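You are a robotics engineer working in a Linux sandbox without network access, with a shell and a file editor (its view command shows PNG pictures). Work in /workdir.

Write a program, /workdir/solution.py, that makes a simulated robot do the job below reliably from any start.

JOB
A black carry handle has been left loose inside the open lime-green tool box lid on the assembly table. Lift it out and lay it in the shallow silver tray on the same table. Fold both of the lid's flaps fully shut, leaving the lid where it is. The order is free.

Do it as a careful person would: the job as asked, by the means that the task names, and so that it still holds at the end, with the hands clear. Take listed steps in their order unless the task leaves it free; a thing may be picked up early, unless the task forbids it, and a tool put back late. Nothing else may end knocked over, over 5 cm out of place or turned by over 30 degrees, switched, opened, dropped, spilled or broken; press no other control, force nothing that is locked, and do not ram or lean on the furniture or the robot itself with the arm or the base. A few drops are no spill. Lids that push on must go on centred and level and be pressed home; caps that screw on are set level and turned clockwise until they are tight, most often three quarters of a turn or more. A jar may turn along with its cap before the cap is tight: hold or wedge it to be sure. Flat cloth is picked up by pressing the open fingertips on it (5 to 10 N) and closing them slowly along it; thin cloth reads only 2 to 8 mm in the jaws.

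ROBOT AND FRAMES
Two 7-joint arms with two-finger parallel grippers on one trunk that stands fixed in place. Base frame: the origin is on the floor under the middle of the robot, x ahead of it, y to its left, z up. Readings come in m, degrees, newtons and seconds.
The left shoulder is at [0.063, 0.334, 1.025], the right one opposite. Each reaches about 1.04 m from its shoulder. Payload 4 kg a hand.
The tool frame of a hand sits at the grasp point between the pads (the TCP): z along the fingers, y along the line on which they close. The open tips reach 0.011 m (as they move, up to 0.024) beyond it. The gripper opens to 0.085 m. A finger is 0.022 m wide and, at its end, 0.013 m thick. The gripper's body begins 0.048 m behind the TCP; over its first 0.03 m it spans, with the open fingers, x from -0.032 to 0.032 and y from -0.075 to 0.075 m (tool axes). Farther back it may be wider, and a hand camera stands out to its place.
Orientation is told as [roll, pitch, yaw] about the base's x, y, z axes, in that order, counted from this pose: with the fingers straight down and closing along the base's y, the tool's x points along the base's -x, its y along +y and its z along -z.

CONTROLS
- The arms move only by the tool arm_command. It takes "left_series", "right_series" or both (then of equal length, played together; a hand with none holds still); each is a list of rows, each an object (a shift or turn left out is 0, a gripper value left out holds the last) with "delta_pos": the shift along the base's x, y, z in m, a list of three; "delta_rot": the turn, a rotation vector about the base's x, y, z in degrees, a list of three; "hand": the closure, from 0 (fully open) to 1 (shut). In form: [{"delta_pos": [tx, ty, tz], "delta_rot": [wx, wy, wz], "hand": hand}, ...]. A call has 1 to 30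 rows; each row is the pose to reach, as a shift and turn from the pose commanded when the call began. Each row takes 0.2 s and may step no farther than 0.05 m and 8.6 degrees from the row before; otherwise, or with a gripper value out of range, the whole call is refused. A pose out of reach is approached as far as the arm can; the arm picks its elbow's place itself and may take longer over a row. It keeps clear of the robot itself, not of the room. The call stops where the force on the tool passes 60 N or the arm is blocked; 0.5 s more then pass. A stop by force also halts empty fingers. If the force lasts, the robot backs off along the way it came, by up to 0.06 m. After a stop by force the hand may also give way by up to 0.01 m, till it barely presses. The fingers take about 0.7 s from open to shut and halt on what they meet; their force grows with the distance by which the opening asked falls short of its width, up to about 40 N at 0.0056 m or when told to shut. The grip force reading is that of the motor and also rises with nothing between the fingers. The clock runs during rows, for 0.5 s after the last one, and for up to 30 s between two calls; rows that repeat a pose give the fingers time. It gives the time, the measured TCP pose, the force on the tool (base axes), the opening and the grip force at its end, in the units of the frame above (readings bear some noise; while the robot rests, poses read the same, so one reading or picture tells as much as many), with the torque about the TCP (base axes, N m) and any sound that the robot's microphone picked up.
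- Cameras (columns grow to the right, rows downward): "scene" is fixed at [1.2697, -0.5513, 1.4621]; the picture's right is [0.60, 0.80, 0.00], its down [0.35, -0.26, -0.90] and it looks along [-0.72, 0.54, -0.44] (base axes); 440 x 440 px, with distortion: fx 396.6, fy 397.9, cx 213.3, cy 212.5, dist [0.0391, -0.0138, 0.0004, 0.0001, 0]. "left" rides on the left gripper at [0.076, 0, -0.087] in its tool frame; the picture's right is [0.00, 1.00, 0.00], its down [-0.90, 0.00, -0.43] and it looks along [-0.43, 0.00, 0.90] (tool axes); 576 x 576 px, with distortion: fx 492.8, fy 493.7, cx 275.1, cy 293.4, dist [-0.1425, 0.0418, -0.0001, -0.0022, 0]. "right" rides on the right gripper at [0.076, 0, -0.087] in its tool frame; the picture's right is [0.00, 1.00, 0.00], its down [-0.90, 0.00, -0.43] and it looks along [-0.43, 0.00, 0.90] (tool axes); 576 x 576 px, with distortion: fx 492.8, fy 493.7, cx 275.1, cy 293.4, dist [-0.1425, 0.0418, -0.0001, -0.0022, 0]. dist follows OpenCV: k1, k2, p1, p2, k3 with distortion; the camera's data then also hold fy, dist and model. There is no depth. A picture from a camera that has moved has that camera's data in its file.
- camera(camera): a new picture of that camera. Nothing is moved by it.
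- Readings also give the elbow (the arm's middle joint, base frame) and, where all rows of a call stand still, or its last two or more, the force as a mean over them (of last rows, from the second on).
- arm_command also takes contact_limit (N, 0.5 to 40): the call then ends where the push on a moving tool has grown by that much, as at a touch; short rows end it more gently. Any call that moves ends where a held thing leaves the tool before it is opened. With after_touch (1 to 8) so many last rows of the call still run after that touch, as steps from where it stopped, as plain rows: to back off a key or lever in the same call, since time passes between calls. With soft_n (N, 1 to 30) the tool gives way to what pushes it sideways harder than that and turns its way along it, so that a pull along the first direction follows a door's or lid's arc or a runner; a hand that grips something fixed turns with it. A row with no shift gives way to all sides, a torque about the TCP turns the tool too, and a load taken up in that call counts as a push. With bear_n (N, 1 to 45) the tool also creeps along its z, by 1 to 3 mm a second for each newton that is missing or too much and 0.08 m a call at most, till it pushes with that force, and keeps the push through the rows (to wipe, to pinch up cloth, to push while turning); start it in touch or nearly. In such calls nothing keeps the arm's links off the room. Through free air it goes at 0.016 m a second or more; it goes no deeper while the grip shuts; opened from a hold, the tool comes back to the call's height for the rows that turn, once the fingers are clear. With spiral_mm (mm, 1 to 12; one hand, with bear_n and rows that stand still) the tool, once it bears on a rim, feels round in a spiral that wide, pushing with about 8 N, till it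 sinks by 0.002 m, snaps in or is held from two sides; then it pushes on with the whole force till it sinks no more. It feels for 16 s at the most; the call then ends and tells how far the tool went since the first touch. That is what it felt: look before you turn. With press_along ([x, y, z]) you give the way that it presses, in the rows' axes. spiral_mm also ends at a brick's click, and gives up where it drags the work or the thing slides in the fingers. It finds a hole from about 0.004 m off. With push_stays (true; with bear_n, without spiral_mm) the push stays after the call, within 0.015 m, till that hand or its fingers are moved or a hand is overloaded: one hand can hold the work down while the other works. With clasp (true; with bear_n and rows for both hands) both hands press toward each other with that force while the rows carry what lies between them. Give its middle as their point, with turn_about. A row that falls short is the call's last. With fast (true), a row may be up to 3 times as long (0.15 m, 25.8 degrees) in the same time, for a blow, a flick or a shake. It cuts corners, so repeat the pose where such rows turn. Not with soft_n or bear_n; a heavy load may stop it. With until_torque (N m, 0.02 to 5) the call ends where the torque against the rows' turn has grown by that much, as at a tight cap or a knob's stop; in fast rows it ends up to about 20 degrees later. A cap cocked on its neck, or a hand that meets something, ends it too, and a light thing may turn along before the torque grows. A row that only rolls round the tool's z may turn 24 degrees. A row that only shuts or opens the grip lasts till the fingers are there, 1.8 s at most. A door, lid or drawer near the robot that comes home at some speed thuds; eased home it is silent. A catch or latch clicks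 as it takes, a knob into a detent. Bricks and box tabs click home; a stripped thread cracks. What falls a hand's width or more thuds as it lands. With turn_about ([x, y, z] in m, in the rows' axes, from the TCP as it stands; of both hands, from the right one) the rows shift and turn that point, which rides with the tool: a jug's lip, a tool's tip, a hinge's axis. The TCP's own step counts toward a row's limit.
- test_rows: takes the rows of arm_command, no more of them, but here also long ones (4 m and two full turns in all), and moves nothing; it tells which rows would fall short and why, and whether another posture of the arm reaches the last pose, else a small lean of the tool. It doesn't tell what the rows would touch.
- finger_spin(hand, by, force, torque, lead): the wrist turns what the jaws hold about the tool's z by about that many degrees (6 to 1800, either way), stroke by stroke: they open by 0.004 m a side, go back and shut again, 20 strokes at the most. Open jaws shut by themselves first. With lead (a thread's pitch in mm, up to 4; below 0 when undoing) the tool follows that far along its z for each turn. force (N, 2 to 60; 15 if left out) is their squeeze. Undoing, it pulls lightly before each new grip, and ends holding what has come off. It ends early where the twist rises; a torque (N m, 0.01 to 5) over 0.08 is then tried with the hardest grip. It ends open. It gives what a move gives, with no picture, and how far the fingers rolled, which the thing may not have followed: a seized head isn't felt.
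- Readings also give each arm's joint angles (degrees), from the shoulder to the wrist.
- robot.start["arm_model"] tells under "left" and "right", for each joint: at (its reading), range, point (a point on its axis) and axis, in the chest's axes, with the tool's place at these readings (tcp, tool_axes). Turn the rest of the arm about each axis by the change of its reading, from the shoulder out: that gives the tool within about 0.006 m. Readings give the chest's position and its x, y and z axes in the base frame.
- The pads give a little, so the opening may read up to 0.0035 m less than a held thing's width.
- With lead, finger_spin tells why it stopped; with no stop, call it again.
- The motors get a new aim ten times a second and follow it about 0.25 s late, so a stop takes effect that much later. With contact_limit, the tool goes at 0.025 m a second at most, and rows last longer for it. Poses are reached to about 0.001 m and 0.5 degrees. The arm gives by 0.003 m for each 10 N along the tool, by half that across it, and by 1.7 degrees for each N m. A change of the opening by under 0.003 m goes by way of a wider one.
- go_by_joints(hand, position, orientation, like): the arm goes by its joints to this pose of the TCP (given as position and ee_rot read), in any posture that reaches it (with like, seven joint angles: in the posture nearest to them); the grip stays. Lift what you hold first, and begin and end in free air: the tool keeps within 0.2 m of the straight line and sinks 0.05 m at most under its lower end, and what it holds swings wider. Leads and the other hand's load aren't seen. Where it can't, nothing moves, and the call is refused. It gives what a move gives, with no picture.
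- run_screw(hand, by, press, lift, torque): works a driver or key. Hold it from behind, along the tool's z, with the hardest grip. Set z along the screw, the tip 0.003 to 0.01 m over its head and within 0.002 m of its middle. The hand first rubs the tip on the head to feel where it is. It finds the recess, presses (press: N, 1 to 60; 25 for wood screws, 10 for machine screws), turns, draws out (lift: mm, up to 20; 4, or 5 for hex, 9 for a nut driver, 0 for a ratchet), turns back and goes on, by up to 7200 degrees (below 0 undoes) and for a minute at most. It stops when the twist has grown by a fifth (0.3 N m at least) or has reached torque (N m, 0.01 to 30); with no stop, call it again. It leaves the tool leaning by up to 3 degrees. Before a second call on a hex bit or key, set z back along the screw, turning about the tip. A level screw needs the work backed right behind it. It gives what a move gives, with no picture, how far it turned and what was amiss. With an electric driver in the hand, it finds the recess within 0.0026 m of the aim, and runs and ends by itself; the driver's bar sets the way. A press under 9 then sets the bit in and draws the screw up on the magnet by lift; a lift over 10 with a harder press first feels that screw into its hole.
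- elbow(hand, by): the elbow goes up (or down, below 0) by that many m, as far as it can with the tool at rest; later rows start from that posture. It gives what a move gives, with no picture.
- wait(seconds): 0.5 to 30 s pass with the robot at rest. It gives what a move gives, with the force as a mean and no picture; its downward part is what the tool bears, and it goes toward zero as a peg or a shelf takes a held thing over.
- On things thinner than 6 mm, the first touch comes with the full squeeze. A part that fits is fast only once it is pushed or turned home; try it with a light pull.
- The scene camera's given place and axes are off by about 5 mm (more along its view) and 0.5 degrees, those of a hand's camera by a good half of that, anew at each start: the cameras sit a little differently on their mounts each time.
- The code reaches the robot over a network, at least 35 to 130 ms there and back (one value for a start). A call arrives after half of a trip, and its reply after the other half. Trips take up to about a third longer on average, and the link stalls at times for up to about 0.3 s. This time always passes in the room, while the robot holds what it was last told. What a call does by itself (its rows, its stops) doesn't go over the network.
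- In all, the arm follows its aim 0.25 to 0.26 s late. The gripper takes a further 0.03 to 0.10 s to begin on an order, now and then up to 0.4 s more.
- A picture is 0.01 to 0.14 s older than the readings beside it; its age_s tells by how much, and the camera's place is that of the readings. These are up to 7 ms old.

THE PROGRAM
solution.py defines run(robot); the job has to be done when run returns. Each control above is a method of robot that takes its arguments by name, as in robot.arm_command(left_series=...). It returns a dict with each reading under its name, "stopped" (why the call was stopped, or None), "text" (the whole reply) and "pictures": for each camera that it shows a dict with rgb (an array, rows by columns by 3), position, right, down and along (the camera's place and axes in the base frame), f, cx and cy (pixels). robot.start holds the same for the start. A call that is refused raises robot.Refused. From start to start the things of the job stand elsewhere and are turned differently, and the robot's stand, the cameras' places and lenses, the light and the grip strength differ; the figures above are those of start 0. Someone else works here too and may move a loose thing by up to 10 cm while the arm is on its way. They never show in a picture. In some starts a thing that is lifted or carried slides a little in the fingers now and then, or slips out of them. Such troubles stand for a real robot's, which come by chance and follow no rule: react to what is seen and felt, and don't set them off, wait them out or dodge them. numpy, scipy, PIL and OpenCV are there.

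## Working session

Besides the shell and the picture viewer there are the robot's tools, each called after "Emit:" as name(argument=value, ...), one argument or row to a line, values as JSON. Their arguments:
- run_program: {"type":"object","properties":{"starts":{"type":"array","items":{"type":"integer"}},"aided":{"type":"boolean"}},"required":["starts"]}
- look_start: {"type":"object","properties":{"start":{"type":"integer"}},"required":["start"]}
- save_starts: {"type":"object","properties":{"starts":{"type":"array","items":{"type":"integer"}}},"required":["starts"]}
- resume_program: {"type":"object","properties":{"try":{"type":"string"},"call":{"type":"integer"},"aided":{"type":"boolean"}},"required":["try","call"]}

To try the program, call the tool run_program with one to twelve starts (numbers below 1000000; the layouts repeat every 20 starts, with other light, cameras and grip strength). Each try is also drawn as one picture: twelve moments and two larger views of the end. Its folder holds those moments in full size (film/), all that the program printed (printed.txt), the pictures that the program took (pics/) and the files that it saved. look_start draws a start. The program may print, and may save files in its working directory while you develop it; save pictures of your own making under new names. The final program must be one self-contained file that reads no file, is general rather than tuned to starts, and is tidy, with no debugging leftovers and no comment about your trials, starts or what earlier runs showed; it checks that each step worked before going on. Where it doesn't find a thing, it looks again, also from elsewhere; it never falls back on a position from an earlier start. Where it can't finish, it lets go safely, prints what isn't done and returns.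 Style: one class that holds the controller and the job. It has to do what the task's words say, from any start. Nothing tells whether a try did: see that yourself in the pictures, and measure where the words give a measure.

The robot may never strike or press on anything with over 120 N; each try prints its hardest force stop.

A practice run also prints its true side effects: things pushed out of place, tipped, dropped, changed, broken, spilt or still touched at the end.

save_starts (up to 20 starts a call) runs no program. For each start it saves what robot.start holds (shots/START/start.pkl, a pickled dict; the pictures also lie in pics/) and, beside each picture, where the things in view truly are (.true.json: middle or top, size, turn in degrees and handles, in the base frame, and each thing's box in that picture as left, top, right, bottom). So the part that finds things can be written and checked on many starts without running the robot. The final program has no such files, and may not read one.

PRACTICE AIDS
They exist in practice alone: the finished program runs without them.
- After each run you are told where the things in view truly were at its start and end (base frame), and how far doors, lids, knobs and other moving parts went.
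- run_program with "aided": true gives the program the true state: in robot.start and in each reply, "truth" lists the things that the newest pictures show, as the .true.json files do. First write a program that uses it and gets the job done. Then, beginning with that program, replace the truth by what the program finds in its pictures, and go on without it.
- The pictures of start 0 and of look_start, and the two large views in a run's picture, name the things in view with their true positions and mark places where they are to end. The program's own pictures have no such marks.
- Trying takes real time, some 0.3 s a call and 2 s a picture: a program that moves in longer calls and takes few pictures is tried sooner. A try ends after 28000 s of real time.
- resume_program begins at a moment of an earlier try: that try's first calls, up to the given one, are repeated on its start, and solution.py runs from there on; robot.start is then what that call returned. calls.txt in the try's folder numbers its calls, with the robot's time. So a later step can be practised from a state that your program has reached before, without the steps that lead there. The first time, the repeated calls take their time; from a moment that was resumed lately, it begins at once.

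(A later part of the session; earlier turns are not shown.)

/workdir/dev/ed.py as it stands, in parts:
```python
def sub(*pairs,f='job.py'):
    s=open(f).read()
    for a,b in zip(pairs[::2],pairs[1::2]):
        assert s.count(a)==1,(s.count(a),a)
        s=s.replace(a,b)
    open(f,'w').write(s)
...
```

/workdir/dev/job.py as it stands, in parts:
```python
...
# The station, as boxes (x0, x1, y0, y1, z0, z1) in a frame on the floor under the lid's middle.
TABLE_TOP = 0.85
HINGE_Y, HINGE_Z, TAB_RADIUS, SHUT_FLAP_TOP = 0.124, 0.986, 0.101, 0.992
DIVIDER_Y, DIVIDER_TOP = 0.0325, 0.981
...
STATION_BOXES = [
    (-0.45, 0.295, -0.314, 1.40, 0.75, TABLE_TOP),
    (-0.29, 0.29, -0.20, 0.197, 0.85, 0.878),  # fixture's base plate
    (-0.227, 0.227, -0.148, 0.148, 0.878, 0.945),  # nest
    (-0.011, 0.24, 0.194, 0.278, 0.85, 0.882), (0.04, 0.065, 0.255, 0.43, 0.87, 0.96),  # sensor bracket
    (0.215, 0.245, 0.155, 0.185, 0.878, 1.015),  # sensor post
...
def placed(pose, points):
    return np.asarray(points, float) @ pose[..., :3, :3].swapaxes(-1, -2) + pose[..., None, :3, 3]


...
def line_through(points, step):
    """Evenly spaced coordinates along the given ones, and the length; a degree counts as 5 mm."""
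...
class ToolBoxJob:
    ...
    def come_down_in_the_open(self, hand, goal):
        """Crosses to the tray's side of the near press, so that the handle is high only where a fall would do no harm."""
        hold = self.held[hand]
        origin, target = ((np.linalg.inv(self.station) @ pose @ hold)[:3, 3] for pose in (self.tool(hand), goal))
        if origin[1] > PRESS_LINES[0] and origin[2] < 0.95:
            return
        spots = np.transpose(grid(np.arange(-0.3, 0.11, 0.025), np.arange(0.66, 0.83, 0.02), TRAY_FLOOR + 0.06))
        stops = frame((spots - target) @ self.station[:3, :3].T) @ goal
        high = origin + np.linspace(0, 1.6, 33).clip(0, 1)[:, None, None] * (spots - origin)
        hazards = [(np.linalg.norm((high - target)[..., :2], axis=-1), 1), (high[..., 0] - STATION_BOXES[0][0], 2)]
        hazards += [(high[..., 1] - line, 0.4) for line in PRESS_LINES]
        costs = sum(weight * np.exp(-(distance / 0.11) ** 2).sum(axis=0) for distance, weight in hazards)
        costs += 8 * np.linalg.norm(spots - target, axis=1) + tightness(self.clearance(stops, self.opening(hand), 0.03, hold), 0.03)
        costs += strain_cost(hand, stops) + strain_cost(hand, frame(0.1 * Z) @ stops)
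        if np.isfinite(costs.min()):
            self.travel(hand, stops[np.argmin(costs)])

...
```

```bash
cd /workdir/dev; sed -n 830,1255p job.py
```

```text
            return contrasts[:2].min(axis=0) + 0.5 * contrasts.sum(axis=0) + 0 * bar

        found = sum((scan(view, view['dark'], height, strips, score, 0.003, range(0, 180, 6)) for height in (0.885, 0.98, 1.05)), [])
        bars = []
        for value, bar in sorted(found, key=lambda item: -item[0]):
            pixel = project(view, bar[:3, 3])
            new = all(np.linalg.norm(pixel - project(view, other[:3, 3])) > 60 for other in bars)
            if value > 0.7 and len(bars) < 4 and new and -0.01 < bar[2, 3] - self.floor_under(bar[:3, 3] + 0.08 * Z) < 0.07:
                bars.append(bar)
        fits = sorted((self.fit_any_way_up([view], bar) for bar in bars), key=lambda result: -result[1])
        return [handle for handle, quality in fits[:2] if quality > 0.4]

    def fit_handle(self, views, guess, spread, reaches):
        def pose(values):
            return frame(guess[:3, 3] + values[:3], turn(values[3:]) @ guess[:3, :3])

        values, quality = fit_outline(views, 'dark', lambda values: [placed(p, part) for p in [pose(values)] for part in HANDLE_PARTS],
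                                      np.zeros(6), spread, reaches, self.obstacles(0))
        return pose(values), quality

    def fit_any_way_up(self, views, bar):
        """The best fit of the handle round a guess of its bar; lying flat counts as likelier than leaning or floating."""
        def rated(guess, flat):
            spread = (0.02, 0.02, 0.0002, 0.3, 0.3, 15) if flat else (0.02, 0.02, 0.03, 20, 20, 15)
            handle, quality = self.fit_handle(views, guess, spread, (24, 16, 10, 6, 4, 3))
            if not flat:
                afloat = least_gap(solids(handle[None], HANDLE_BOXES), self.obstacles(0), 0.05)[0]
                quality *= 0.55 + 0.15 * len(views) * np.exp(-(afloat * len(views) / 0.02) ** 2)
            return handle, quality * self.share_in_sight(views, handle) ** 0.5, flat

        floor = frame(self.floor_under(bar[:3, 3]) * Z, turn(Z, heading(bar)))
        fits = [rated(bar @ frame(axes=turn(X, roll)) @ frame(-BAR_MIDDLE), False) for roll in range(0, 360, 90 // len(views))]
        for roll in range(0, 360, 90):
            lying = resting(floor, roll)
            middle = placed(lying, [BAR_MIDDLE])[0]
            fits.append(rated(frame(on_plane(views[0], project(views[0], bar[:3, 3]), middle[2]) - middle) @ lying, True))
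        best, _, flat = max(fits, key=lambda fit: fit[1])
        fits += [rated(best @ frame(shift * X), flat) for shift in (-0.018, 0.018)]
        return max(fits, key=lambda fit: fit[1])[:2]

    def share_in_sight(self, views, handle):
        points = placed(handle, BAR_MIDDLE + np.outer(np.linspace(-0.08, 0.08, 9), X))
        return np.mean([sample(view['free'], project(view, points[None])) * ~hidden(view['camera'][:3, 3], points, self.obstacles(0))
                        for view in views])

    def ends_on_edges(self, views, handle):
        """How much of the outline of the handle's ends lies on edges; a mere dark strip has no such ends."""
        parts, on_edge, facing = [placed(handle, part) for part in HANDLE_PARTS], [], []
        for view in views:
            weights, normals = outline(view, parts, self.obstacles(0))
            pixels, moved = (project(view, weights @ np.vstack(parts) + shift * handle[:3, 0]) for shift in (0, 0.001))
            miss, strength = edge_offsets(view['dark'], pixels, normals, 3)
            on_edge.extend(np.clip(strength / 0.1 - 1, 0, 1) * np.exp(-(miss / 2) ** 2))
            facing.extend(((moved - pixels) * normals).sum(axis=1) ** 2 + 1e-9)
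        return np.average(on_edge, weights=facing)

    def confirm_handle(self, hand, handle):
        """The handle's pose in a new close view, or None if it seems to have moved, unless that was just disproved."""
        if same_place(self.doubted, handle):
            return handle
        seen, quality = self.fit_handle([self.picture(hand)], handle, (0.003, 0.003, 0.0003, 0.2, 0.2, 1.5), (24, 16, 12, 8, 8))
        moved = np.linalg.norm(placed(seen, HANDLE_POINTS) - placed(handle, HANDLE_POINTS), axis=1).max()
        if quality > 0.4 and moved < 0.005:
            return seen
        self.doubted = handle
        return None

    def in_tray(self, handle):
        points = placed(np.linalg.inv(self.tray) @ handle, HANDLE_POINTS)
        return (np.abs(points[:, :2]) < TRAY_HALF).all() and abs(points[:, 2].min()) < 0.006 and abs(handle[2, 0]) < 0.04

    # Planning

    def obstacles(self, play=LID_PLAY):
        """Everything that stands still, as solids; the station is widened by the lid's play in its nest."""
        station = np.array(STATION_BOXES + mirrored(STATION_BOXES_EITHER_SIDE)) + (-play, play, 0, 0, 0, 0)
        groups = [solids(self.station, station), solids(self.lid, LID_BOXES + mirrored(LID_BOXES_EITHER_SIDE))]
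        groups += [solids(self.lid @ flap_frame(side, angle), FLAP_BOXES) for side, angle in self.flaps.items()]
        if self.tray is not None:
            (x, y), rim = TRAY_HALF, TRAY_RIM - TRAY_FLOOR
            groups.append(solids(self.tray, [(-x, x, -y, y, -0.004, 0), (-x - 0.002, 0.003 - x, -y, y, 0, rim),
                                             (x - 0.003, x + 0.002, -y, y, 0, rim)] + mirrored([(-x, x, y - 0.003, y + 0.002, 0, rim)])))
        return joined(groups)

    def floor_under(self, point):
        """The height of the highest surface straight below a point."""
        poses, halves = self.obstacles(0)
        local = placed(np.linalg.inv(poses), [point])[:, 0]
        below = (np.abs(local[:, :2]) < halves[:, :2]).all(axis=1) & (local[:, 2] > halves[:, 2]) & (poses[:, 2, 2] > 0.99)
        return np.max((poses[:, 2, 3] + halves[:, 2])[below], initial=0)

    def clearance(self, tools, openings, far, hold=None):
        groups = [solids(tools, gripper_boxes(openings))]
        if hold is not None:
            groups.append(solids(tools @ hold, HANDLE_BOXES))
        return least_gap(joined(groups), self.obstacles(), far)

    def nearer_hand(self, point):
        return 'left' if placed(np.linalg.inv(self.station), [point])[0, 1] > 0.19 else 'right'

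    def plan_transfer(self, handle):
        """The best grasp and place: the tray if a hand reaches both, or else the handover place."""
        plans, handover = [], placed(self.station, [HANDOVER_SPOTS[0] + (TABLE_TOP,)])[0]
        handover_cost = 15 if np.linalg.norm(handle[:3, 3] - handover) > 0.05 else 45
        for hand in PARKING:
            grasps, costs, openings, widths = self.plan_grasps(hand, handle)
            for to_tray in (True, False) if hand == 'left' else (False,):
                best, place, cost = self.plan_place(hand, np.linalg.inv(grasps) @ handle, costs, widths, to_tray)
                if best is not None:
                    plans.append({'hand': hand, 'handle': handle, 'grasp': grasps[best], 'opening': openings[best],
                                  'width': widths[best], 'grip_cost': costs[best], 'place': place, 'to_tray': to_tray,
                                  'cost': cost + handover_cost * (not to_tray)})
        return min(plans, key=lambda plan: plan['cost'], default=None)

    def plan_grasps(self, hand, handle, sites=GRIP_SITES, pitches=(-30, -18, -8, 0, 8, 18, 30)):
        """For each way of approach the best grasp that has room: poses, costs, openings and expected widths."""
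        options = [self.site_grasps(handle, pitches, *site) for site in sites]
        grasps, costs, openings, widths = (np.concatenate(column) for column in zip(*options))
        costs += sum(strain_cost(hand, pose) for pose in (grasps, grasps @ frame(-STANDOFF * Z), frame(0.07 * Z) @ grasps))
        for failed in self.failed_grasps:
            apart = np.linalg.norm(grasps[..., :3, 3] - failed[:3, 3], axis=-1) / 0.008
            costs += 4 * np.exp(-apart ** 2 - (angle_between(grasps[..., :3, 2], failed[:3, 2]) / 10) ** 2)
        for pose, opening in ((grasps, openings), (grasps, widths), (grasps @ frame(-0.03 * Z), openings)):
            live = np.isfinite(costs)
            costs[live] += tightness(self.clearance(pose[live], opening[live], 0.008), 0.008) / 2
        ways = np.nonzero(np.isfinite(costs).any(axis=1))[0]
        best = ways, costs[ways].argmin(axis=1)
        return grasps[best], costs[best], openings[best], widths[best]

    @staticmethod
    def site_grasps(handle, pitches, middle, section, cost, needs_back):
        """Grasps across one site of the handle, a row for each way of approach and a column for each depth and gap."""
        middle, sides = placed(handle, [middle])[0], np.array(section) @ handle[:3, :3].T
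        lengthwise, section = unit(np.cross(*sides)), np.linalg.norm(sides, axis=1)
        usable = abs(lengthwise[2]) < 0.75 and (handle[2, 2] < -0.5 or not needs_back)
        rolls, pitches, ways = (column[:, None] for column in grid(np.arange(-48, 49, 4) if usable else [], pitches, (-1, 1)))
        overlaps, choice = grid(GRIP_DEPTHS, range(5))
        gaps = np.array([(0.012, 0.012), (0.006, 0.006), (0.003, 0.006), (0.006, 0.003), (0.003, 0.003)])[choice]
        down = unit(lengthwise * lengthwise[2] - Z)
        level = np.transpose([lengthwise, np.cross(down, lengthwise), down])
        square = level @ turn(Z, 90 - 90 * ways) @ turn(X, rolls)
        across, deep = np.abs(square[..., 1] @ sides.T), np.abs(square[..., 2] @ sides.T)
        facing = (across / section).argmax(axis=-1)[..., None]
        skew = np.degrees(np.arccos(np.clip((across / section).max(axis=-1), 0, 1)))
        widths = 2 * across.sum(axis=-1) - 0.002 * np.sin(np.radians(2 * skew))
        openings = widths + gaps.sum(axis=1)
        beyond = overlaps + (np.take_along_axis(deep, facing, -1) - np.take_along_axis(deep, 1 - facing, -1))[..., 0]
        along = (beyond - 0.008 * np.abs(np.sin(np.radians(pitches)))) / np.cos(np.radians(pitches)) - fingertip(widths)
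        shift = (gaps[:, 0] - gaps[:, 1])[:, None] / 2 * Y + along[..., None] * Z
        grasps = frame(middle, square @ turn(Y, pitches)) @ frame(shift)
        costs = cost + np.interp(overlaps, GRIP_DEPTHS, DEPTH_COSTS) + np.where(needs_back & (overlaps > 0.02), np.inf, 0)
        costs = costs + (0.003 / gaps).sum(axis=1) ** 2 / 2 + (skew / 25) ** 2 + (pitches / 20) ** 2
        return grasps, costs, openings, np.broadcast_to(widths, costs.shape)

    def plan_place(self, hand, holds, hold_costs, widths, to_tray):
        """The best hold (by index), the tool pose that lays the handle down with it, and their cost."""
        if to_tray:
            spots, spot_costs = self.tray @ frame(np.outer((0, -0.016, 0.016, -0.029, 0.029), Y)), np.array([0, 2, 2, 6, 6])
        else:
            spots = self.station @ frame([spot + (TABLE_TOP,) for spot in HANDOVER_SPOTS])
            spot_costs = 30 * np.linalg.norm(spots[:, :3, 3] - spots[0, :3, 3], axis=1)
        spot, yaws, rolls, pitches = grid(range(len(spots)), (0, 180), np.arange(-180, 180, 5), (0, -8, 8) if to_tray else (0,))
        rests = resting(spots[spot] @ frame(axes=turn(Z, yaws)), rolls, pitches)
        rest_costs = spot_costs[spot] + np.minimum((((rolls + 45) % 90 - 45) / 8) ** 2, 8) + (pitches / 3) ** 2
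        releases = np.linalg.inv(holds)
        hold, rest = np.nonzero(releases[:, :3, 2] @ rests[:, 2, :3].T < -0.55)
        tools = rests[rest] @ releases[hold]

        def extra_cost(chosen):
            places, opening = tools[chosen], widths[hold[chosen]] + 0.016
            poses = (frame(0.014 * Z) @ places, frame(0.034 * Z) @ places, places @ frame(-0.035 * Z))
            gaps = np.min([self.clearance(pose, opening, 0.02) for pose in poses], axis=0)
            return (tightness(self.clearance(places, opening, 0.006), 0.006) + tightness(gaps - 0.003, 0.017)
                    + np.max([strain_cost(hand, pose) for pose in poses[1:]], axis=0))

        best, cost = cheapest(hold_costs[hold] + rest_costs[rest] + strain_cost(hand, tools), extra_cost, 500)
        return (None, None, cost) if best is None else (hold[best], tools[best], cost)

    def better_places(self, hand, handle, grip_cost):
        """The level shifts of the handle that are open and make it clearly easier to grip, and the cost of each place."""
        along, leans, pitches = grid((-0.05, 0, 0.05), range(-45, 46, 3), (-15, 0, 15))
        rays = 0.3 * (turn(X, leans) @ turn(Y, pitches))[:, :, 2]

        def place_cost(pose):
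            points = placed(pose, BAR_MIDDLE + np.outer(along, X))
            covered = hidden(points + rays, points, self.obstacles(0)).mean()
            return self.plan_grasps(hand, pose, GRIP_SITES[:1], (-18, 0))[1].min(initial=30) + 60 * covered

        shifts, middle = SHIFTS @ turn(Z, heading(handle)).T, handle[:3, 3]
        shifts = shifts[[abs(self.floor_under(middle + shift) - self.floor_under(middle)) < 0.035 for shift in shifts]]
        for share in (0.25, 0.5, 0.75, 1):
            moved = solids(frame(share * shifts + 0.01 * Z) @ handle, HANDLE_BOXES)
            shifts = shifts[least_gap(moved, self.obstacles(0), 0.0) > -0.002]
        costs = np.array([place_cost(frame(shift) @ handle) + 15 * np.linalg.norm(shift) for shift in shifts])
        better = costs < min(grip_cost, place_cost(handle)) - 2.5
        return shifts[better], costs[better]

    def plan_tow(self, hand, handle, shifts, shift_costs):
        """The best grasp and shift for drawing the handle along, or None."""
        grasps, costs, openings, widths = self.plan_grasps(hand, handle)
        grasp, shift = grid(np.arange(len(grasps)), np.arange(len(shifts)))

        def extra_cost(chosen):
            poses = [frame(share * shifts[shift[chosen]] + 0.006 * Z) @ grasps[grasp[chosen]] for share in (0.25, 0.5, 0.75, 1)]
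            poses.append(poses[-1] @ frame(-0.035 * Z))
            gaps = np.min([self.clearance(pose, widths[grasp[chosen]] + 0.004, 0.008) for pose in poses], axis=0)
            return tightness(gaps, 0.008) + strain_cost(hand, poses[-1])

        best, _ = cheapest(costs[grasp] + shift_costs[shift], extra_cost, 500)
        return None if best is None else {'hand': hand, 'handle': handle, 'grasp': grasps[grasp[best]], 'shift': shifts[shift[best]],
                                          'opening': openings[grasp[best]], 'width': widths[grasp[best]]}

    def plan_drag(self, hand, handle, shifts, shift_costs):
        """Tool poses that draw the handle along, or None. They zigzag along the bar, since a straight pull would tip it."""
        spots = np.array([spot for spot, low, high in DRAG_SITES if low <= np.clip(handle[2, 2], -1, 1) <= high])
        sites, insets, sides, yaws, leans, pitches = grid(range(len(spots)), (-0.4, 0, 0.3, 0.6, 0.85), (0, 180), range(0, 360, 90),
                                                          range(0, 56, 5), range(-36, 37, 9))
        half_height, half_width = np.abs(handle[2, 1:3]) @ [(0.0132, 0.0075), (0.0075, 0.0132)]
        level = turn(Z, heading(handle) + sides)
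        contacts = placed(handle, spots[sites]) + half_height * Z - half_width * insets[:, None] * level[:, :, 1]
        axes = level @ turn(X, leans) @ turn(Y, pitches) @ turn(Z, yaws) @ CAMERA_OUTWARD
        down = -axes[:, 2]
        lowest = np.clip(down / 0.3, -1, 1) * (0.006, 0.009, fingertip(0) - 0.005) + 0.005 * down
        tools = frame(contacts, axes) @ frame(-lowest)
        costs = 50 * np.abs(spots[sites, 0]) + 3 * insets + (leans + np.abs(pitches)) / 10 + strain_cost(hand, tools)
        live = np.isfinite(costs)
        costs[live] += tightness(self.clearance(tools[live], 0.0, 0.005), 0.005)
        options = grid(np.argsort(costs)[:200], range(len(shifts)), (-0.02, 0.02, 0), (0, 0.15, 0.3))

        def walk(share, swing, touch, shift, stroke, righting):
            """The tool poses after a share of the way, as the hand rights itself, and the handle's poses."""
            moves = frame(share * shifts[shift] + swing * stroke[:, None] * unit(handle[:3, 0] * (1, 1, 0)))
            righted = frame(contacts[touch], turn(level[touch, :, 0], -share * righting * leans[touch]))
            return moves @ righted @ frame(-contacts[touch]) @ tools[touch], moves @ handle

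        def extra_cost(chosen):
            totals = np.zeros(len(chosen))
            for share, swing in ((0.1, 1), (0.4, 0), (0.7, 1), (1, 1), (1, 0)):
                poses, handles = walk(share, swing, *(option[chosen] for option in options))
                room = least_gap(solids(frame(0.01 * Z) @ handles, HANDLE_BOXES), self.obstacles(0), 0.002) + 0.003
                totals += tightness(np.minimum(self.clearance(poses, 0.0, 0.005), room), 0.005) / 3
            return totals + strain_cost(hand, poses @ frame(-0.03 * Z))

        touch, shift, stroke, righting = options
        best, _ = cheapest(costs[touch] + shift_costs[shift] + 40 * (stroke == 0) + 3 * righting, extra_cost, 500)
        if best is None:
            return None
        count = 2 * int(np.linalg.norm(shifts[shift[best]]) / 0.005 + 1)
        return np.array([walk(step / count, step % 2, *(option[[best]] for option in options))[0][0] for step in range(count + 1)])

    def plan_route(self, hand, goal):
        """Tool coordinates along a way to the goal, or None. Failing a plain one, it leads past the parking place."""
        ends, parking = [self.tool(hand), goal], tool_at(PARKING[hand])
        route = self.plain_route(hand, np.array(ends))
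        if route is None:
            out, back = (self.plain_route(hand, np.array([end, parking])) or self.way_out(hand, end) for end in ends)
            route = out and back and out + back[::-1]
        return route and line_through(route, 0.01)[0]

    def way_out(self, hand, pose):
        """The corners of a way from a hemmed-in pose to the parking place, or None, found by a tree of random moves."""
        opening, hold, root = self.opening(hand), self.held[hand], coordinates(pose)
        first_gap, most_strain = self.clearance(pose[None], opening, 0.01, hold)[0], max(strain(hand, pose), 0) + 0.03
        scale, random = np.repeat([1, 250], 3), np.random.default_rng(0)

        def free(points):
            """Whether tool coordinates have room, the more the farther they are from the start."""
            wanted = np.minimum(first_gap - 0.002 + 0.15 * np.linalg.norm((points - root) / scale, axis=1), 0.008)
            tools = tool_at(points)
            return (self.clearance(tools, opening, 0.01, hold) > wanted) & (strain(hand, tools) < most_strain)

        def in_sight(start, end):
            return free(line_through([start, end], 0.005)[0]).all()

        paths = [[root]]
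        for _ in range(120):
            tips = np.array([path[-1] for path in paths])
            crowding = np.exp(-cdist(tips / scale, tips / scale, 'sqeuclidean') / 0.04 ** 2).sum(axis=1)
            odds = np.exp(40 * (tips[:, 2] - root[2])) / crowding ** 2
            parents = random.choice(len(paths), 24, p=odds / odds.sum())
            moves = scale * unit(random.normal(size=(24, 1, 6)) ** 3) * np.arange(0, 0.07, 0.005)[:, None]
            points = tips[parents, None] + moves
            steps = free(points.reshape(-1, 6)).reshape(24, -1).cumprod(axis=1).sum(axis=1) - 1
            paths += [paths[parent] + [line[step]] for parent, line, step in zip(parents, points, steps) if step > 1]
            rest = max(paths[-24:], key=lambda path: path[-1][2]) + [PARKING[hand]]
            if in_sight(*rest[-2:]):
                route = [rest.pop(0)]
                while rest:
                    skip = next((k for k in range(len(rest) - 1, 0, -1) if in_sight(route[-1], rest[k])), 0)
                    route, rest = route + [rest[skip]], rest[skip + 1:]
                return route
        return None

    def plain_route(self, hand, ends):
        """The corners of a short and roomy way between two poses, or None: straight, or else up, over and down."""
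        opening, hold = self.opening(hand), self.held[hand]
        wanted = 0.03 if hold is None else 0.04
        end_gaps = self.clearance(ends, opening, wanted, hold)
        least = min(end_gaps.min() - 0.003, 0.004)
        most_strain = max(strain(hand, ends).max(), 0) + 0.03

        @functools.cache
        def leg_cost(start, end):
            if start == end:
                return 0
            tools = tool_at(line_through([start, end], 0.01)[0])
            if strain(hand, tools).max() > most_strain:
                return np.inf
            gaps = self.clearance(tools, opening, wanted, hold)
            return 0.06 * ((1 - gaps[1:] / wanted) ** 2).sum() if gaps.min() > least else np.inf

        def length_cost(route):
            """With a load, a stretch counts the more the higher it is."""
            points, length = line_through(route, 0.04)
            return length if hold is None else length * (0.5 + 5 * (points[:, 2] - TABLE_TOP).mean())

        def cruise_cost(chosen):
            route, total = routes[chosen[0]], 0
            for index in (1, 3, 2):
                total += leg_cost(*route[index:index + 2]) if np.isfinite(total) else 0
            return np.array([total])

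        def climbs(pose, gap, height, back, pitch):
            point = coordinates(pose)
            rise = max(height - point[2], 0)
            for way in (np.r_[Z, 0, 0, 0], np.r_[pose[:3, 2] / pose[2, 2], 0, 0, 0]):
                top = point + way * rise - (back, 0, 0, 0, max(point[4] - pitch, 0), 0)
                yield [tuple(point), tuple(point + way * min(rise, 0.06 if gap < 0.006 else 0.015)), tuple(top)]

        routes = [[tuple(coordinates(pose)) for pose in ends for _ in range(3)]]
        for cruise in itertools.product(np.arange(0.92, 1.3, 0.04 if hold is None else 0.02), (0, 0.06, 0.12), (90, -22)):
            routes += [up + down[::-1] for up, down in itertools.product(*(climbs(*end, *cruise) for end in zip(ends, end_gaps)))]
        costs = [length_cost(route) + leg_cost(*route[:2]) + leg_cost(*route[4:]) for route in routes]
        best, _ = cheapest(np.array(costs), cruise_cost, 1)
        return None if best is None else routes[best]

    # Moving

    def call(self, control, **arguments):
        reply = getattr(self.robot, control)(**arguments)
        self.state.update(reply)
        return reply

    def tool(self, hand):
        turned = Rotation.from_euler('xyz', self.state[f'{hand}_ee_rot'], degrees=True).as_matrix()
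        return frame(self.state[f'{hand}_position'], turned @ FINGERS_DOWN)

    def opening(self, hand):
        return float(np.clip(self.state[f'{hand}_grip_width'], 0, FULL_OPEN))

    def holding(self, hand):
        if self.opening(hand) < 0.008:
            self.held[hand] = None
        return self.held[hand] is not None

    def set_opening(self, hand, width):
        if abs(width - self.opening(hand)) > 0.001:
            self.call('arm_command', **{f'{hand}_series': [{'hand': float(np.clip(1 - width / FULL_OPEN, 0, 1))}]})
        return self.opening(hand)

    def take_posture(self, hand):
        """Parks the arm by its joints, with the elbow up."""
        parking = tool_at(PARKING[hand])
        turned = Rotation.from_matrix(parking[:3, :3] @ FINGERS_DOWN).as_euler('xyz', degrees=True)
        try:
            self.call('go_by_joints', hand=hand, position=parking[:3, 3].tolist(), orientation=turned.tolist(), like=ELBOW_UP)
        except self.robot.Refused:
            self.slide(hand, parking, step=0.03)
        self.cramped.discard(hand)

    def take_turn(self, hand):
        """Parks the other hand, so that this one has the room to itself."""
        for other, parking in PARKING.items():
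            if other != hand and np.linalg.norm(self.tool(other)[:3, 3] - parking[:3]) > 0.02:
                self.travel(other, tool_at(parking))

    def follow(self, hand, poses, guard=None, openings=None):
        """Runs through the poses, ending at a touch of guard newtons; tells whether it got to the last one."""
        for start in range(0, len(poses), 30):
            now, rows = self.tool(hand), []
            for index, pose in enumerate(poses[start:start + 30], start):
                rows.append({'delta_pos': (pose[:3, 3] - now[:3, 3]).tolist(),
                             'delta_rot': Rotation.from_matrix(pose[:3, :3] @ now[:3, :3].T).as_rotvec(degrees=True).tolist()})
                if openings is not None:
                    rows[-1]['hand'] = float(1 - openings[index] / FULL_OPEN)
            reply = self.call('arm_command', **{f'{hand}_series': rows}, **({'contact_limit': guard} if guard else {}))
            if reply['stopped']:
                return False
            miss = np.linalg.inv(self.tool(hand)) @ pose
            if np.linalg.norm(miss[:3, 3]) > 0.008 or Rotation.from_matrix(miss[:3, :3]).magnitude() > np.radians(4):
                self.cramped.add(hand)
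                return False
        return True

    def slide(self, hand, goal, guard=None, step=0.008):
        """Goes straight to a pose."""
        return self.follow(hand, tool_at(line_through([coordinates(self.tool(hand)), coordinates(goal)], step)[0][1:]), guard)

    def travel(self, hand, goal):
        """Goes to a pose and tells whether it arrived. An arm that has fallen short first gets a fresh posture."""
        for _ in range(2):
            if hand in self.cramped and self.go_round(hand, tool_at(PARKING[hand])):
                self.take_posture(hand)
            arrived = self.go_round(hand, goal)
            if arrived or hand not in self.cramped:
                break
        return arrived

    def go_round(self, hand, goal):
        """Goes round the obstacles to a pose, slowly and by feel where it is narrow; tells whether it arrived."""
        route = self.plan_route(hand, goal)
        if route is None:
            return False
        poses, loaded = tool_at(route), self.held[hand] is not None
        gaps = self.clearance(poses, self.opening(hand), 0.04, self.held[hand])
        narrow = np.convolve(gaps < 0.012, np.ones(5), 'full')[2:-2] > 0
        for is_narrow, stretch in itertools.groupby(range(1, len(poses)), key=lambda index: narrow[index]):
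            stretch = list(stretch)
            stride = 1 if is_narrow else 2 if gaps[stretch].min() < 0.02 else 3
            if not self.follow(hand, poses[stretch[::-stride][::-1]], 7 if is_narrow else None):
                return False
        return self.holding(hand) == loaded


def run(robot):
    ToolBoxJob(robot).run()
```

```bash
cd /workdir/dev; cat ed.py; cat mk.sh; cat fake.py; cat dbg.py; cat ctx.py; cat b7.py b8.py b10.py; cat ../lg
```

```text
def sub(*pairs,f='job.py'):
    s=open(f).read()
    for a,b in zip(pairs[::2],pairs[1::2]):
        assert s.count(a)==1,(s.count(a),a)
        s=s.replace(a,b)
    open(f,'w').write(s)
def between(a,b,new,f='job.py'):
    s=open(f).read(); assert s.count(a)==1,(s.count(a),a); i=s.index(a); k=s.index(b,i+1)
    open(f,'w').write(s[:i]+new+s[k:])
#!/bin/sh
cd /workdir/dev; cat job.py dbg.py $@ > ../solution.py; python3 -m py_compile ../solution.py
from job import *
import pickle,json,time,sys
def truth(s):
    T={}
    for c in ('scene','right','left'):
        for t in json.load(open(f'../shots/{s}/pics/000_{c}.true.json'))['things']: T[t['name']]=t
    return T
class R: start=pickle.load(open('../shots/0/start.pkl','rb'))
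class Fake(ToolBoxJob):
    def __init__(s,n):
        s.T={h:ToolBoxJob(R).tool(h) for h in PARKING}; super().__init__(R); T=truth(n)
        c=(np.array(T['left flap of lid number one']['pivot'])+T['right flap of lid number one']['pivot'])/2
        s.station=s.lid=frame((c[0],c[1],0)); s.flaps={1:91.,-1:88.}; t=json.load(open('trays.json'))[str(n)]
        s.tray=frame((t[0]+c[0],t[1]+c[1],TRAY_FLOOR),turn(Z,float(t[2])))
        s.T={h:tool_at(p) for h,p in PARKING.items()}; s.o={h:0.085 for h in PARKING}; s.log=[]
    def tool(s,h): return s.T[h]
    def opening(s,h): return s.o[h]
    def set_opening(s,h,w): s.o[h]=w; return w
    def follow(s,h,poses,guard=None,openings=None): s.T[h]=poses[-1]; return True
    def picture(s,h): return True
    def slide(s,h,g,guard=None,step=0): s.T[h]=g; return True
    def rel(s,P): return np.round(coordinates(np.linalg.inv(s.lid)@P),3).tolist()
    def plan_route(s,h,g):
        t=time.time(); r=super().plan_route(h,g)
        if r is None: s.log.append(f'NOROUTE({h} {s.rel(s.T[h])} {s.rel(g)})')
        else:
            gaps=s.clearance(tool_at(r),s.o[h],0.04,s.held[h]); s.log.append('%d/%d/%.0fs'%(len(r),(gaps<0.012).sum(),time.time()-t))
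            if s.held[h] is not None:
                P=(np.linalg.inv(s.lid)@tool_at(r)@s.held[h])[:,:3,3]; d=np.diff(r,axis=0); k=[0]+[i+1 for i in range(1,len(d)-1) if np.abs(d[i]-d[i-1])[:3].max()>0.001 and np.abs(d[i+1]-d[i])[:3].max()<=0.001]+[len(r)-1]
                s.log.append('\n    ROUTE '+' '.join('(%.2f %.2f %.2f)'%tuple(P[i]) for i in k)+' gap %.3f\n'%gaps[P[:,2]>1.04].min(initial=1))
        return r
    def go(s,H):
        p=s.plan_transfer(H)
        if p is None: s.log.append('NOPLAN'); return
        h=p['hand']; s.log.append(f"[{h} c={p['cost']:.0f} g={p['grip_cost']:.1f} {s.rel(p['grasp'])[:3]} {np.round(s.rel(p['grasp'])[3:]).astype(int).tolist()}]"); s.take_turn(h); s.o[h]=p['opening']; s.travel(h,p['grasp']@frame(-STANDOFF*Z)); s.T[h]=p['grasp']; s.o[h]=p['width']
        s.held[h]=hold=np.linalg.inv(p['grasp'])@H
        s.ease_out(h); s.log.append('ease'+str(np.round(coordinates(s.T[h])-coordinates(p['grasp']),3).tolist())+' place'+str(s.rel(p['place'])))
        if p['to_tray']: s.come_down_in_the_open(h,s.hover(h,p['place']))
        s.travel(h,s.hover(h,p['place'])); s.held[h]=None; s.T[h]=p['place']@frame(-0.035*Z); s.o[h]+=0.016
        return p['place']@hold,p['to_tray']
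    def look(s,H):
        h=s.nearer_hand(H[:3,3])
        if not s.look_at(h,H[:3,3],0.32) or not s.look_at(h,H[:3,3],0.28,0.55*unit(np.cross(Z,H[:3,0]))): s.log.append('NOLOOK')
if __name__=='__main__':
  for n in map(int,sys.argv[1:]):
    j=Fake(n); H=resting(j.lid@frame((-0.062,0.074,0.949)),0.)
    for _ in range(3):
        j.look(H); r=j.go(H)
        if not r: break
        H,done=r
        if done: j.look(H); break
    j.take_turn('right')
    for side in (1,-1): j.fold_flap(side); j.flap_is_shut=None
    print(n,j.lid[:2,3].round(2),' '.join(j.log),flush=True)

# ---------------------------------------------------------------- development harness
import pickle, time, functools
VERBOSE = True
LOG = []
def fmt(job, v, tool=True):
    if isinstance(v, np.ndarray) and v.shape == (4, 4):
        L = np.eye(4) if job.station is None else job.station
        w = np.linalg.inv(L) @ v
        if w[2, 2] < -0.5 and tool: return 'T' + str(np.round(w[:3, 3], 3).tolist() + np.round(coordinates(w)[3:]).astype(int).tolist())
        return 'P' + str(np.round(w[:3, 3], 4).tolist() + np.round(Rotation.from_matrix(w[:3, :3]).as_euler('xyz', degrees=True), 1).tolist())
    if isinstance(v, np.ndarray): return str(np.round(v, 3).tolist()) if v.size < 8 else 'arr'
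    if isinstance(v, dict): return 'view%d' % v['n'] if 'n' in v else '{' + ' '.join(f'{k}={fmt(job, x)}' for k, x in v.items() if k != 'handle') + '}'
    if isinstance(v, (list, tuple)): return '(' + ','.join(fmt(job, x, tool) for x in v) + ')'
    if isinstance(v, float): return '%.3f' % v
    return str(v)
class Dev(ToolBoxJob):
    truth = {}; views = []; calls = 0
    def call(self, control, **a):
        r = super().call(control, **a); Dev.calls += 1
        for t in r.get('truth') or []: self.truth[t['name']] = t
        heard = [l for l in r['text'].split('\n') if 'heard' in l or 'out of reach' in l]
        if r.get('stopped') or heard:
            h = 'left' if 'left_series' in a else 'right'
            LOG.append(f"   #{Dev.calls} t={r['t']} {h} stop={str(r.get('stopped')).split('): ')[-1][:22]} {heard} {fmt(self, self.tool(h))} F={r[h + '_ft_force']}")
        return r
    def shoot(self, hand):
        self.last = super().shoot(hand); return self.last
    def picture(self, hand):
        v = super().picture(hand); v['n'] = len(self.views)
        self.views.append(dict(shot=dict(self.last, rgb=cv2.imencode('.jpg', self.last['rgb'], [cv2.IMWRITE_JPEG_QUALITY, 97])[1]), camera=v['camera'], free=np.packbits(v['free'] > 0.5), truth=dict(self.truth), lid=self.lid, tray=self.tray, flaps=dict(self.flaps), tool=self.tool(hand), hand=hand, opening=self.opening(hand)))
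        return v
    def tr(self, name):
        t = self.truth.get(name)
        if not t: return ''
        p = np.array(t.get('centre', t.get('top'))); p = placed(np.linalg.inv(self.station), [p])[0]
        return f" TRUE {p.round(4).tolist()} yaw {t['yaw']} tilt {t.get('tilt')}"
def traced(name):
    f = getattr(ToolBoxJob, name)
    def g(self, *a, **k):
        t = time.process_time(); r = f(self, *a, **k)
        extra = ''
        if name == 'fit_any_way_up':
            if len(a[0]) == 1: return r
            self.q = r[1]
            if r[1] > 0.5: return r
        if name in ('find_handle', 'confirm_handle'): extra = f'q={self.q:.2f}' + self.tr('carry handle')
        if name == 'find_tray': extra = fmt(self, self.tray) + self.tr('weighing tray')
        if name == 'find_lid':
            extra = f"{self.lid[:2, 3].round(4)} {np.degrees(self.lid[1, 0]):.2f} {fmt(self, list(self.flaps.values()))}"
            l, q = self.truth.get('left flap of lid number one'), self.truth.get('right flap of lid number one')
            if l and q: extra += f" TRUE {(np.array(l['pivot']) + q['pivot'])[:2] / 2} {l['now']} {q['now']}"
        if name == 'better_places': LOG.append(f'better_places n={len(r[0])} best={r[1].min(initial=99):.1f} [{time.process_time() - t:.0f}s]'); return r
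        if name == 'way_out': LOG.append(f'way_out {r and len(r)}'); return r
        if name == 'take_posture' and Dev.calls < 6: return r
        if name == 'travel' and r: return r
        if name == 'look_at' and r: return r
        args = fmt(self, a) if name in ('travel', 'look_at', 'set_opening', 'spot_handle', 'flap_is_shut') else ''
        if name == 'set_opening' and a[1] > 0: return r
        LOG.append(f"#{Dev.calls} v{len(self.views)} {name}{args} -> {fmt(self, r, 'handle' not in name and 'fit' not in name)} {extra} [{time.process_time() - t:.0f}s]")
        return r
    setattr(Dev, name, g)
for _n in 'find_lid find_tray find_handle spot_handle confirm_handle plan_transfer pick deliver travel look_at set_opening flap_is_shut shift_clear tow drag better_places take_posture way_out track_tray fit_any_way_up'.split(): traced(_n)
_fit = ToolBoxJob.fit_handle
def _fh(self, views, guess, spread, reaches):
    r = _fit(self, views, guess, spread, reaches)
    self.q = r[1]
    return r
Dev.fit_handle = _fh
def run(robot):
    job = Dev(robot)
    try:
        job.run()
    finally:
        LOG.append(f"end t={job.state['t']} calls={Dev.calls} undone={list(job.undone)} cpu={time.process_time():.0f}")
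        open('log.txt', 'w').write('\n'.join(LOG) + '\n'); pickle.dump(job.views, open('views.pkl', 'wb'))
"""ctx.py run start view body.py: builds ../solution.py that resumes with the state of a logged view and runs body(job)."""
import sys,pickle,numpy as np
run,s,n=map(int,sys.argv[1:4]); vs=pickle.load(open(f'../runs/{run:03d}_start{s}/views.pkl','rb')); d=vs[n]
m={}
for v in vs: m[v['hand']]=(np.linalg.inv(v['tool'])@v['camera']).tolist()
src=open('job.py').read()+open('dbg.py').read()+open(sys.argv[4]).read()+f'''
def run(robot):
    class S: pass
    job = Dev.__new__(Dev); job.robot = robot; job.state = dict(robot.start)
    job.mounts = {{k: np.array(v) for k, v in {m}.items()}}
    job.station = job.lid = np.array({d['lid'].tolist()}); job.tray = np.array({d['tray'].tolist()}); job.flaps = {dict((k,float(v)) for k,v in d['flaps'].items())}
    job.cramped = set(); job.held = dict(left=None, right=None); job.failed_grasps = []; job.doubted = None; job.ways_to_shift = [job.tow, job.drag]; job.lid_is_empty = False; job.undone = dict(handle=1)
    try: body(job)
    finally:
        open('log.txt', 'w').write('\\n'.join(LOG) + '\\n'); pickle.dump(job.views, open('views.pkl', 'wb'))
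'''
open('../solution.py','w').write(src)
def body(j):
    HANDLE_SEARCH[0]=(-0.15,0.42); j.lid_is_empty=True; j.undone={'handle':1,1:1,-1:1}
    j.attempt(j.move_handle); j.withdraw()
def body(j):
    j.lid_is_empty=False; j.undone={'handle':1,1:1,-1:1}; h='right'; L=j.lid
    j.take_turn(h); j.set_opening(h,0)
    tip=lambda x,y,z,lean: L@frame((x,y,z),turn(X,lean)@turn(Z,-90.)@CAMERA_OUTWARD)@frame(-fingertip(0)*Z)
    P=[tip(-0.155,0.285,0.872,5.),tip(-0.15,0.33,0.87,18.),tip(-0.13,0.38,0.868,32.),tip(-0.13,0.425,0.868,43.)]
    LOG.append(str(j.clearance(np.array(P),0.,0.03)))
    j.travel(h,P[0])
    for p in P[1:]: j.slide(h,p,guard=10)
    j.slide(h,j.tool(h)@frame(-0.04*Z),guard=10)
    HANDLE_SEARCH[0]=(-0.14,0.40)
    j.attempt(j.move_handle); j.withdraw()
def body(j):
    j.lid_is_empty=True; j.undone={'handle':1,1:1,-1:1}
    H=j.find_handle(placed(j.lid,[(-0.16,0.31,0.87)])[0]); p=j.plan_transfer(H); h=p['hand']
    assert j.pick(p,0.007); j.ease_out(h); j.travel(h,frame((0,0,0.05))@p['place'])
    j.set_opening(h,0.06); j.held[h]=None; j.call('wait',seconds=1.5); j.withdraw()
#!/bin/sh
grep -v "spot_handle\|set_opening\|track_tray.*True\|pick -> True\|^   #1 t\|confirm_handle -> P\|flap_is_shut.*True\|T\[-0.03.,.*0.05.,.*1.01.,.*0,.*-10,.*0\]" runs/$1_start$2/log.txt | sed 's/, /,/g; s/-0\.0,/0,/g; s/opening=/o=/; s/width=/w=/; s/ \[[0-9]s\]//; s/the force on the tool  \[\]/F/; s/ -> None / /' | cut -c1-190
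```

```bash
cd /workdir/dev; cp job.py job_051.py; cat > e52.py <<'EOF'
from ed import *
sub('''            """With a load, a stretch counts the more the higher it is."""
            points, length = line_through(route, 0.04)
            return length if hold is None else length * (0.5 + 5 * (points[:, 2] - TABLE_TOP).mean())
''','''            """With a load, a stretch counts the more the higher it is and the nearer to the table's edge."""
            points, length = line_through(route, 0.04)
            x, _, z = placed(np.linalg.inv(self.station), points[:, :3]).T
            hazards = (z - TABLE_TOP) * (5 + 40 * np.exp(-((x - TABLE_EDGE) / 0.2) ** 2))
            return length if hold is None else length * (0.3 + hazards.mean())
''',
"TABLE_TOP = 0.85\n","TABLE_TOP, TABLE_EDGE = 0.85, -0.45\n",
"(-0.45, 0.295, -0.314, 1.40, 0.75, TABLE_TOP)","(TABLE_EDGE, 0.295, -0.314, 1.40, 0.75, TABLE_TOP)",
"high[..., 0] - STATION_BOXES[0][0], 2)","high[..., 0] - TABLE_EDGE, 2)")
EOF
python3 e52.py; (python3 fake.py 0 2 4 6 8 > f1.txt &  python3 fake.py 1 3 5 7 9 > f2.txt; wait); cat f1.txt f2.txt | grep "ROUTE\|NO" | cut -c1-220
```

```text
    ROUTE (-0.06 0.07 0.98) (-0.07 0.05 1.12) (-0.16 0.26 1.11) (-0.16 0.31 0.92) gap 0.009
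    ROUTE (-0.16 0.31 0.88) (-0.15 0.32 1.15) (-0.22 0.72 1.14) (-0.22 0.72 0.91) gap 0.027
    ROUTE (-0.22 0.72 0.91) (-0.08 0.85 0.92) gap 1.000
    ROUTE (-0.06 0.07 0.98) (-0.06 0.08 1.16) (-0.15 0.24 1.15) (-0.16 0.31 0.92) gap 0.015
    ROUTE (-0.16 0.31 0.88) (-0.15 0.32 1.17) (-0.07 0.76 1.15) (-0.07 0.76 0.91) gap 0.025
    ROUTE (-0.07 0.76 0.91) (-0.09 0.75 0.93) (-0.29 0.63 0.92) gap 1.000
    ROUTE (-0.06 0.07 0.98) (-0.09 0.04 1.14) (-0.19 0.27 1.12) (-0.16 0.31 0.92) gap 0.028
    ROUTE (-0.16 0.31 0.88) (-0.16 0.34 1.15) (-0.24 0.80 1.13) (-0.25 0.80 0.91) gap 0.026
    ROUTE (-0.25 0.80 0.91) (-0.16 0.64 0.92) gap 1.000
    ROUTE (-0.06 0.07 0.98) (-0.06 0.08 1.16) (-0.15 0.22 1.15) (-0.16 0.31 0.92) gap 0.016
    ROUTE (-0.16 0.31 0.88) (-0.16 0.32 1.15) (-0.22 0.68 1.13) (-0.22 0.68 0.91) gap 0.030
    ROUTE (-0.22 0.68 0.91) (-0.21 0.69 0.93) (-0.11 0.78 0.92) gap 1.000
    ROUTE (-0.06 0.07 0.98) (-0.09 0.04 1.14) (-0.16 0.31 1.13) (-0.16 0.31 0.92) gap 0.028
    ROUTE (-0.16 0.31 0.88) (-0.15 0.34 1.17) (-0.07 0.78 1.15) (-0.07 0.78 0.91) gap 0.024
    ROUTE (-0.07 0.78 0.91) (-0.09 0.77 0.93) (-0.19 0.68 0.92) gap 1.000
    ROUTE (-0.06 0.07 0.98) (-0.07 0.04 1.14) (-0.16 0.25 1.13) (-0.16 0.31 0.92) gap 0.029
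    ROUTE (-0.16 0.31 0.88) (-0.15 0.32 1.19) (-0.02 0.76 1.17) (-0.02 0.76 0.91) gap 0.026
    ROUTE (-0.02 0.76 0.91) (-0.04 0.76 0.93) (-0.22 0.74 0.92) gap 1.000
    ROUTE (-0.06 0.07 0.98) (-0.09 0.04 1.14) (-0.16 0.31 1.13) (-0.16 0.31 0.92) gap 0.028
    ROUTE (-0.16 0.31 0.88) (-0.17 0.31 0.91) (-0.25 0.30 1.08) (-0.23 0.78 1.07) (-0.17 0.78 0.91) gap 0.012
    ROUTE (-0.17 0.78 0.91) (0.03 0.85 0.90) gap 1.000
    ROUTE (-0.06 0.07 0.98) (-0.06 0.08 1.16) (-0.15 0.22 1.15) (-0.16 0.31 0.92) gap 0.016
    ROUTE (-0.16 0.31 0.88) (-0.16 0.32 1.15) (-0.25 0.78 1.13) (-0.25 0.78 0.91) gap 0.028
    ROUTE (-0.25 0.78 0.91) (-0.23 0.78 0.93) (-0.08 0.73 0.92) gap 1.000
    ROUTE (-0.06 0.07 0.98) (-0.07 0.05 1.12) (-0.16 0.26 1.11) (-0.16 0.31 0.92) gap 0.009
    ROUTE (-0.16 0.31 0.88) (-0.12 0.32 1.15) (-0.22 0.66 1.13) (-0.22 0.70 0.91) gap 0.027
    ROUTE (-0.22 0.70 0.91) (-0.21 0.71 0.93) (-0.09 0.81 0.91) (-0.09 0.82 0.90) gap 1.000
    ROUTE (-0.06 0.07 0.98) (-0.06 0.08 1.16) (-0.15 0.31 1.15) (-0.16 0.31 0.92) gap 0.015
    ROUTE (-0.16 0.31 0.88) (-0.15 0.32 1.19) (-0.07 0.72 1.17) (-0.07 0.72 0.91) gap 0.037
    ROUTE (-0.07 0.72 0.91) (-0.23 0.84 0.92) gap 1.000
```

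```bash
cd /workdir/dev; ./mk.sh
```

```text
(no output)
```

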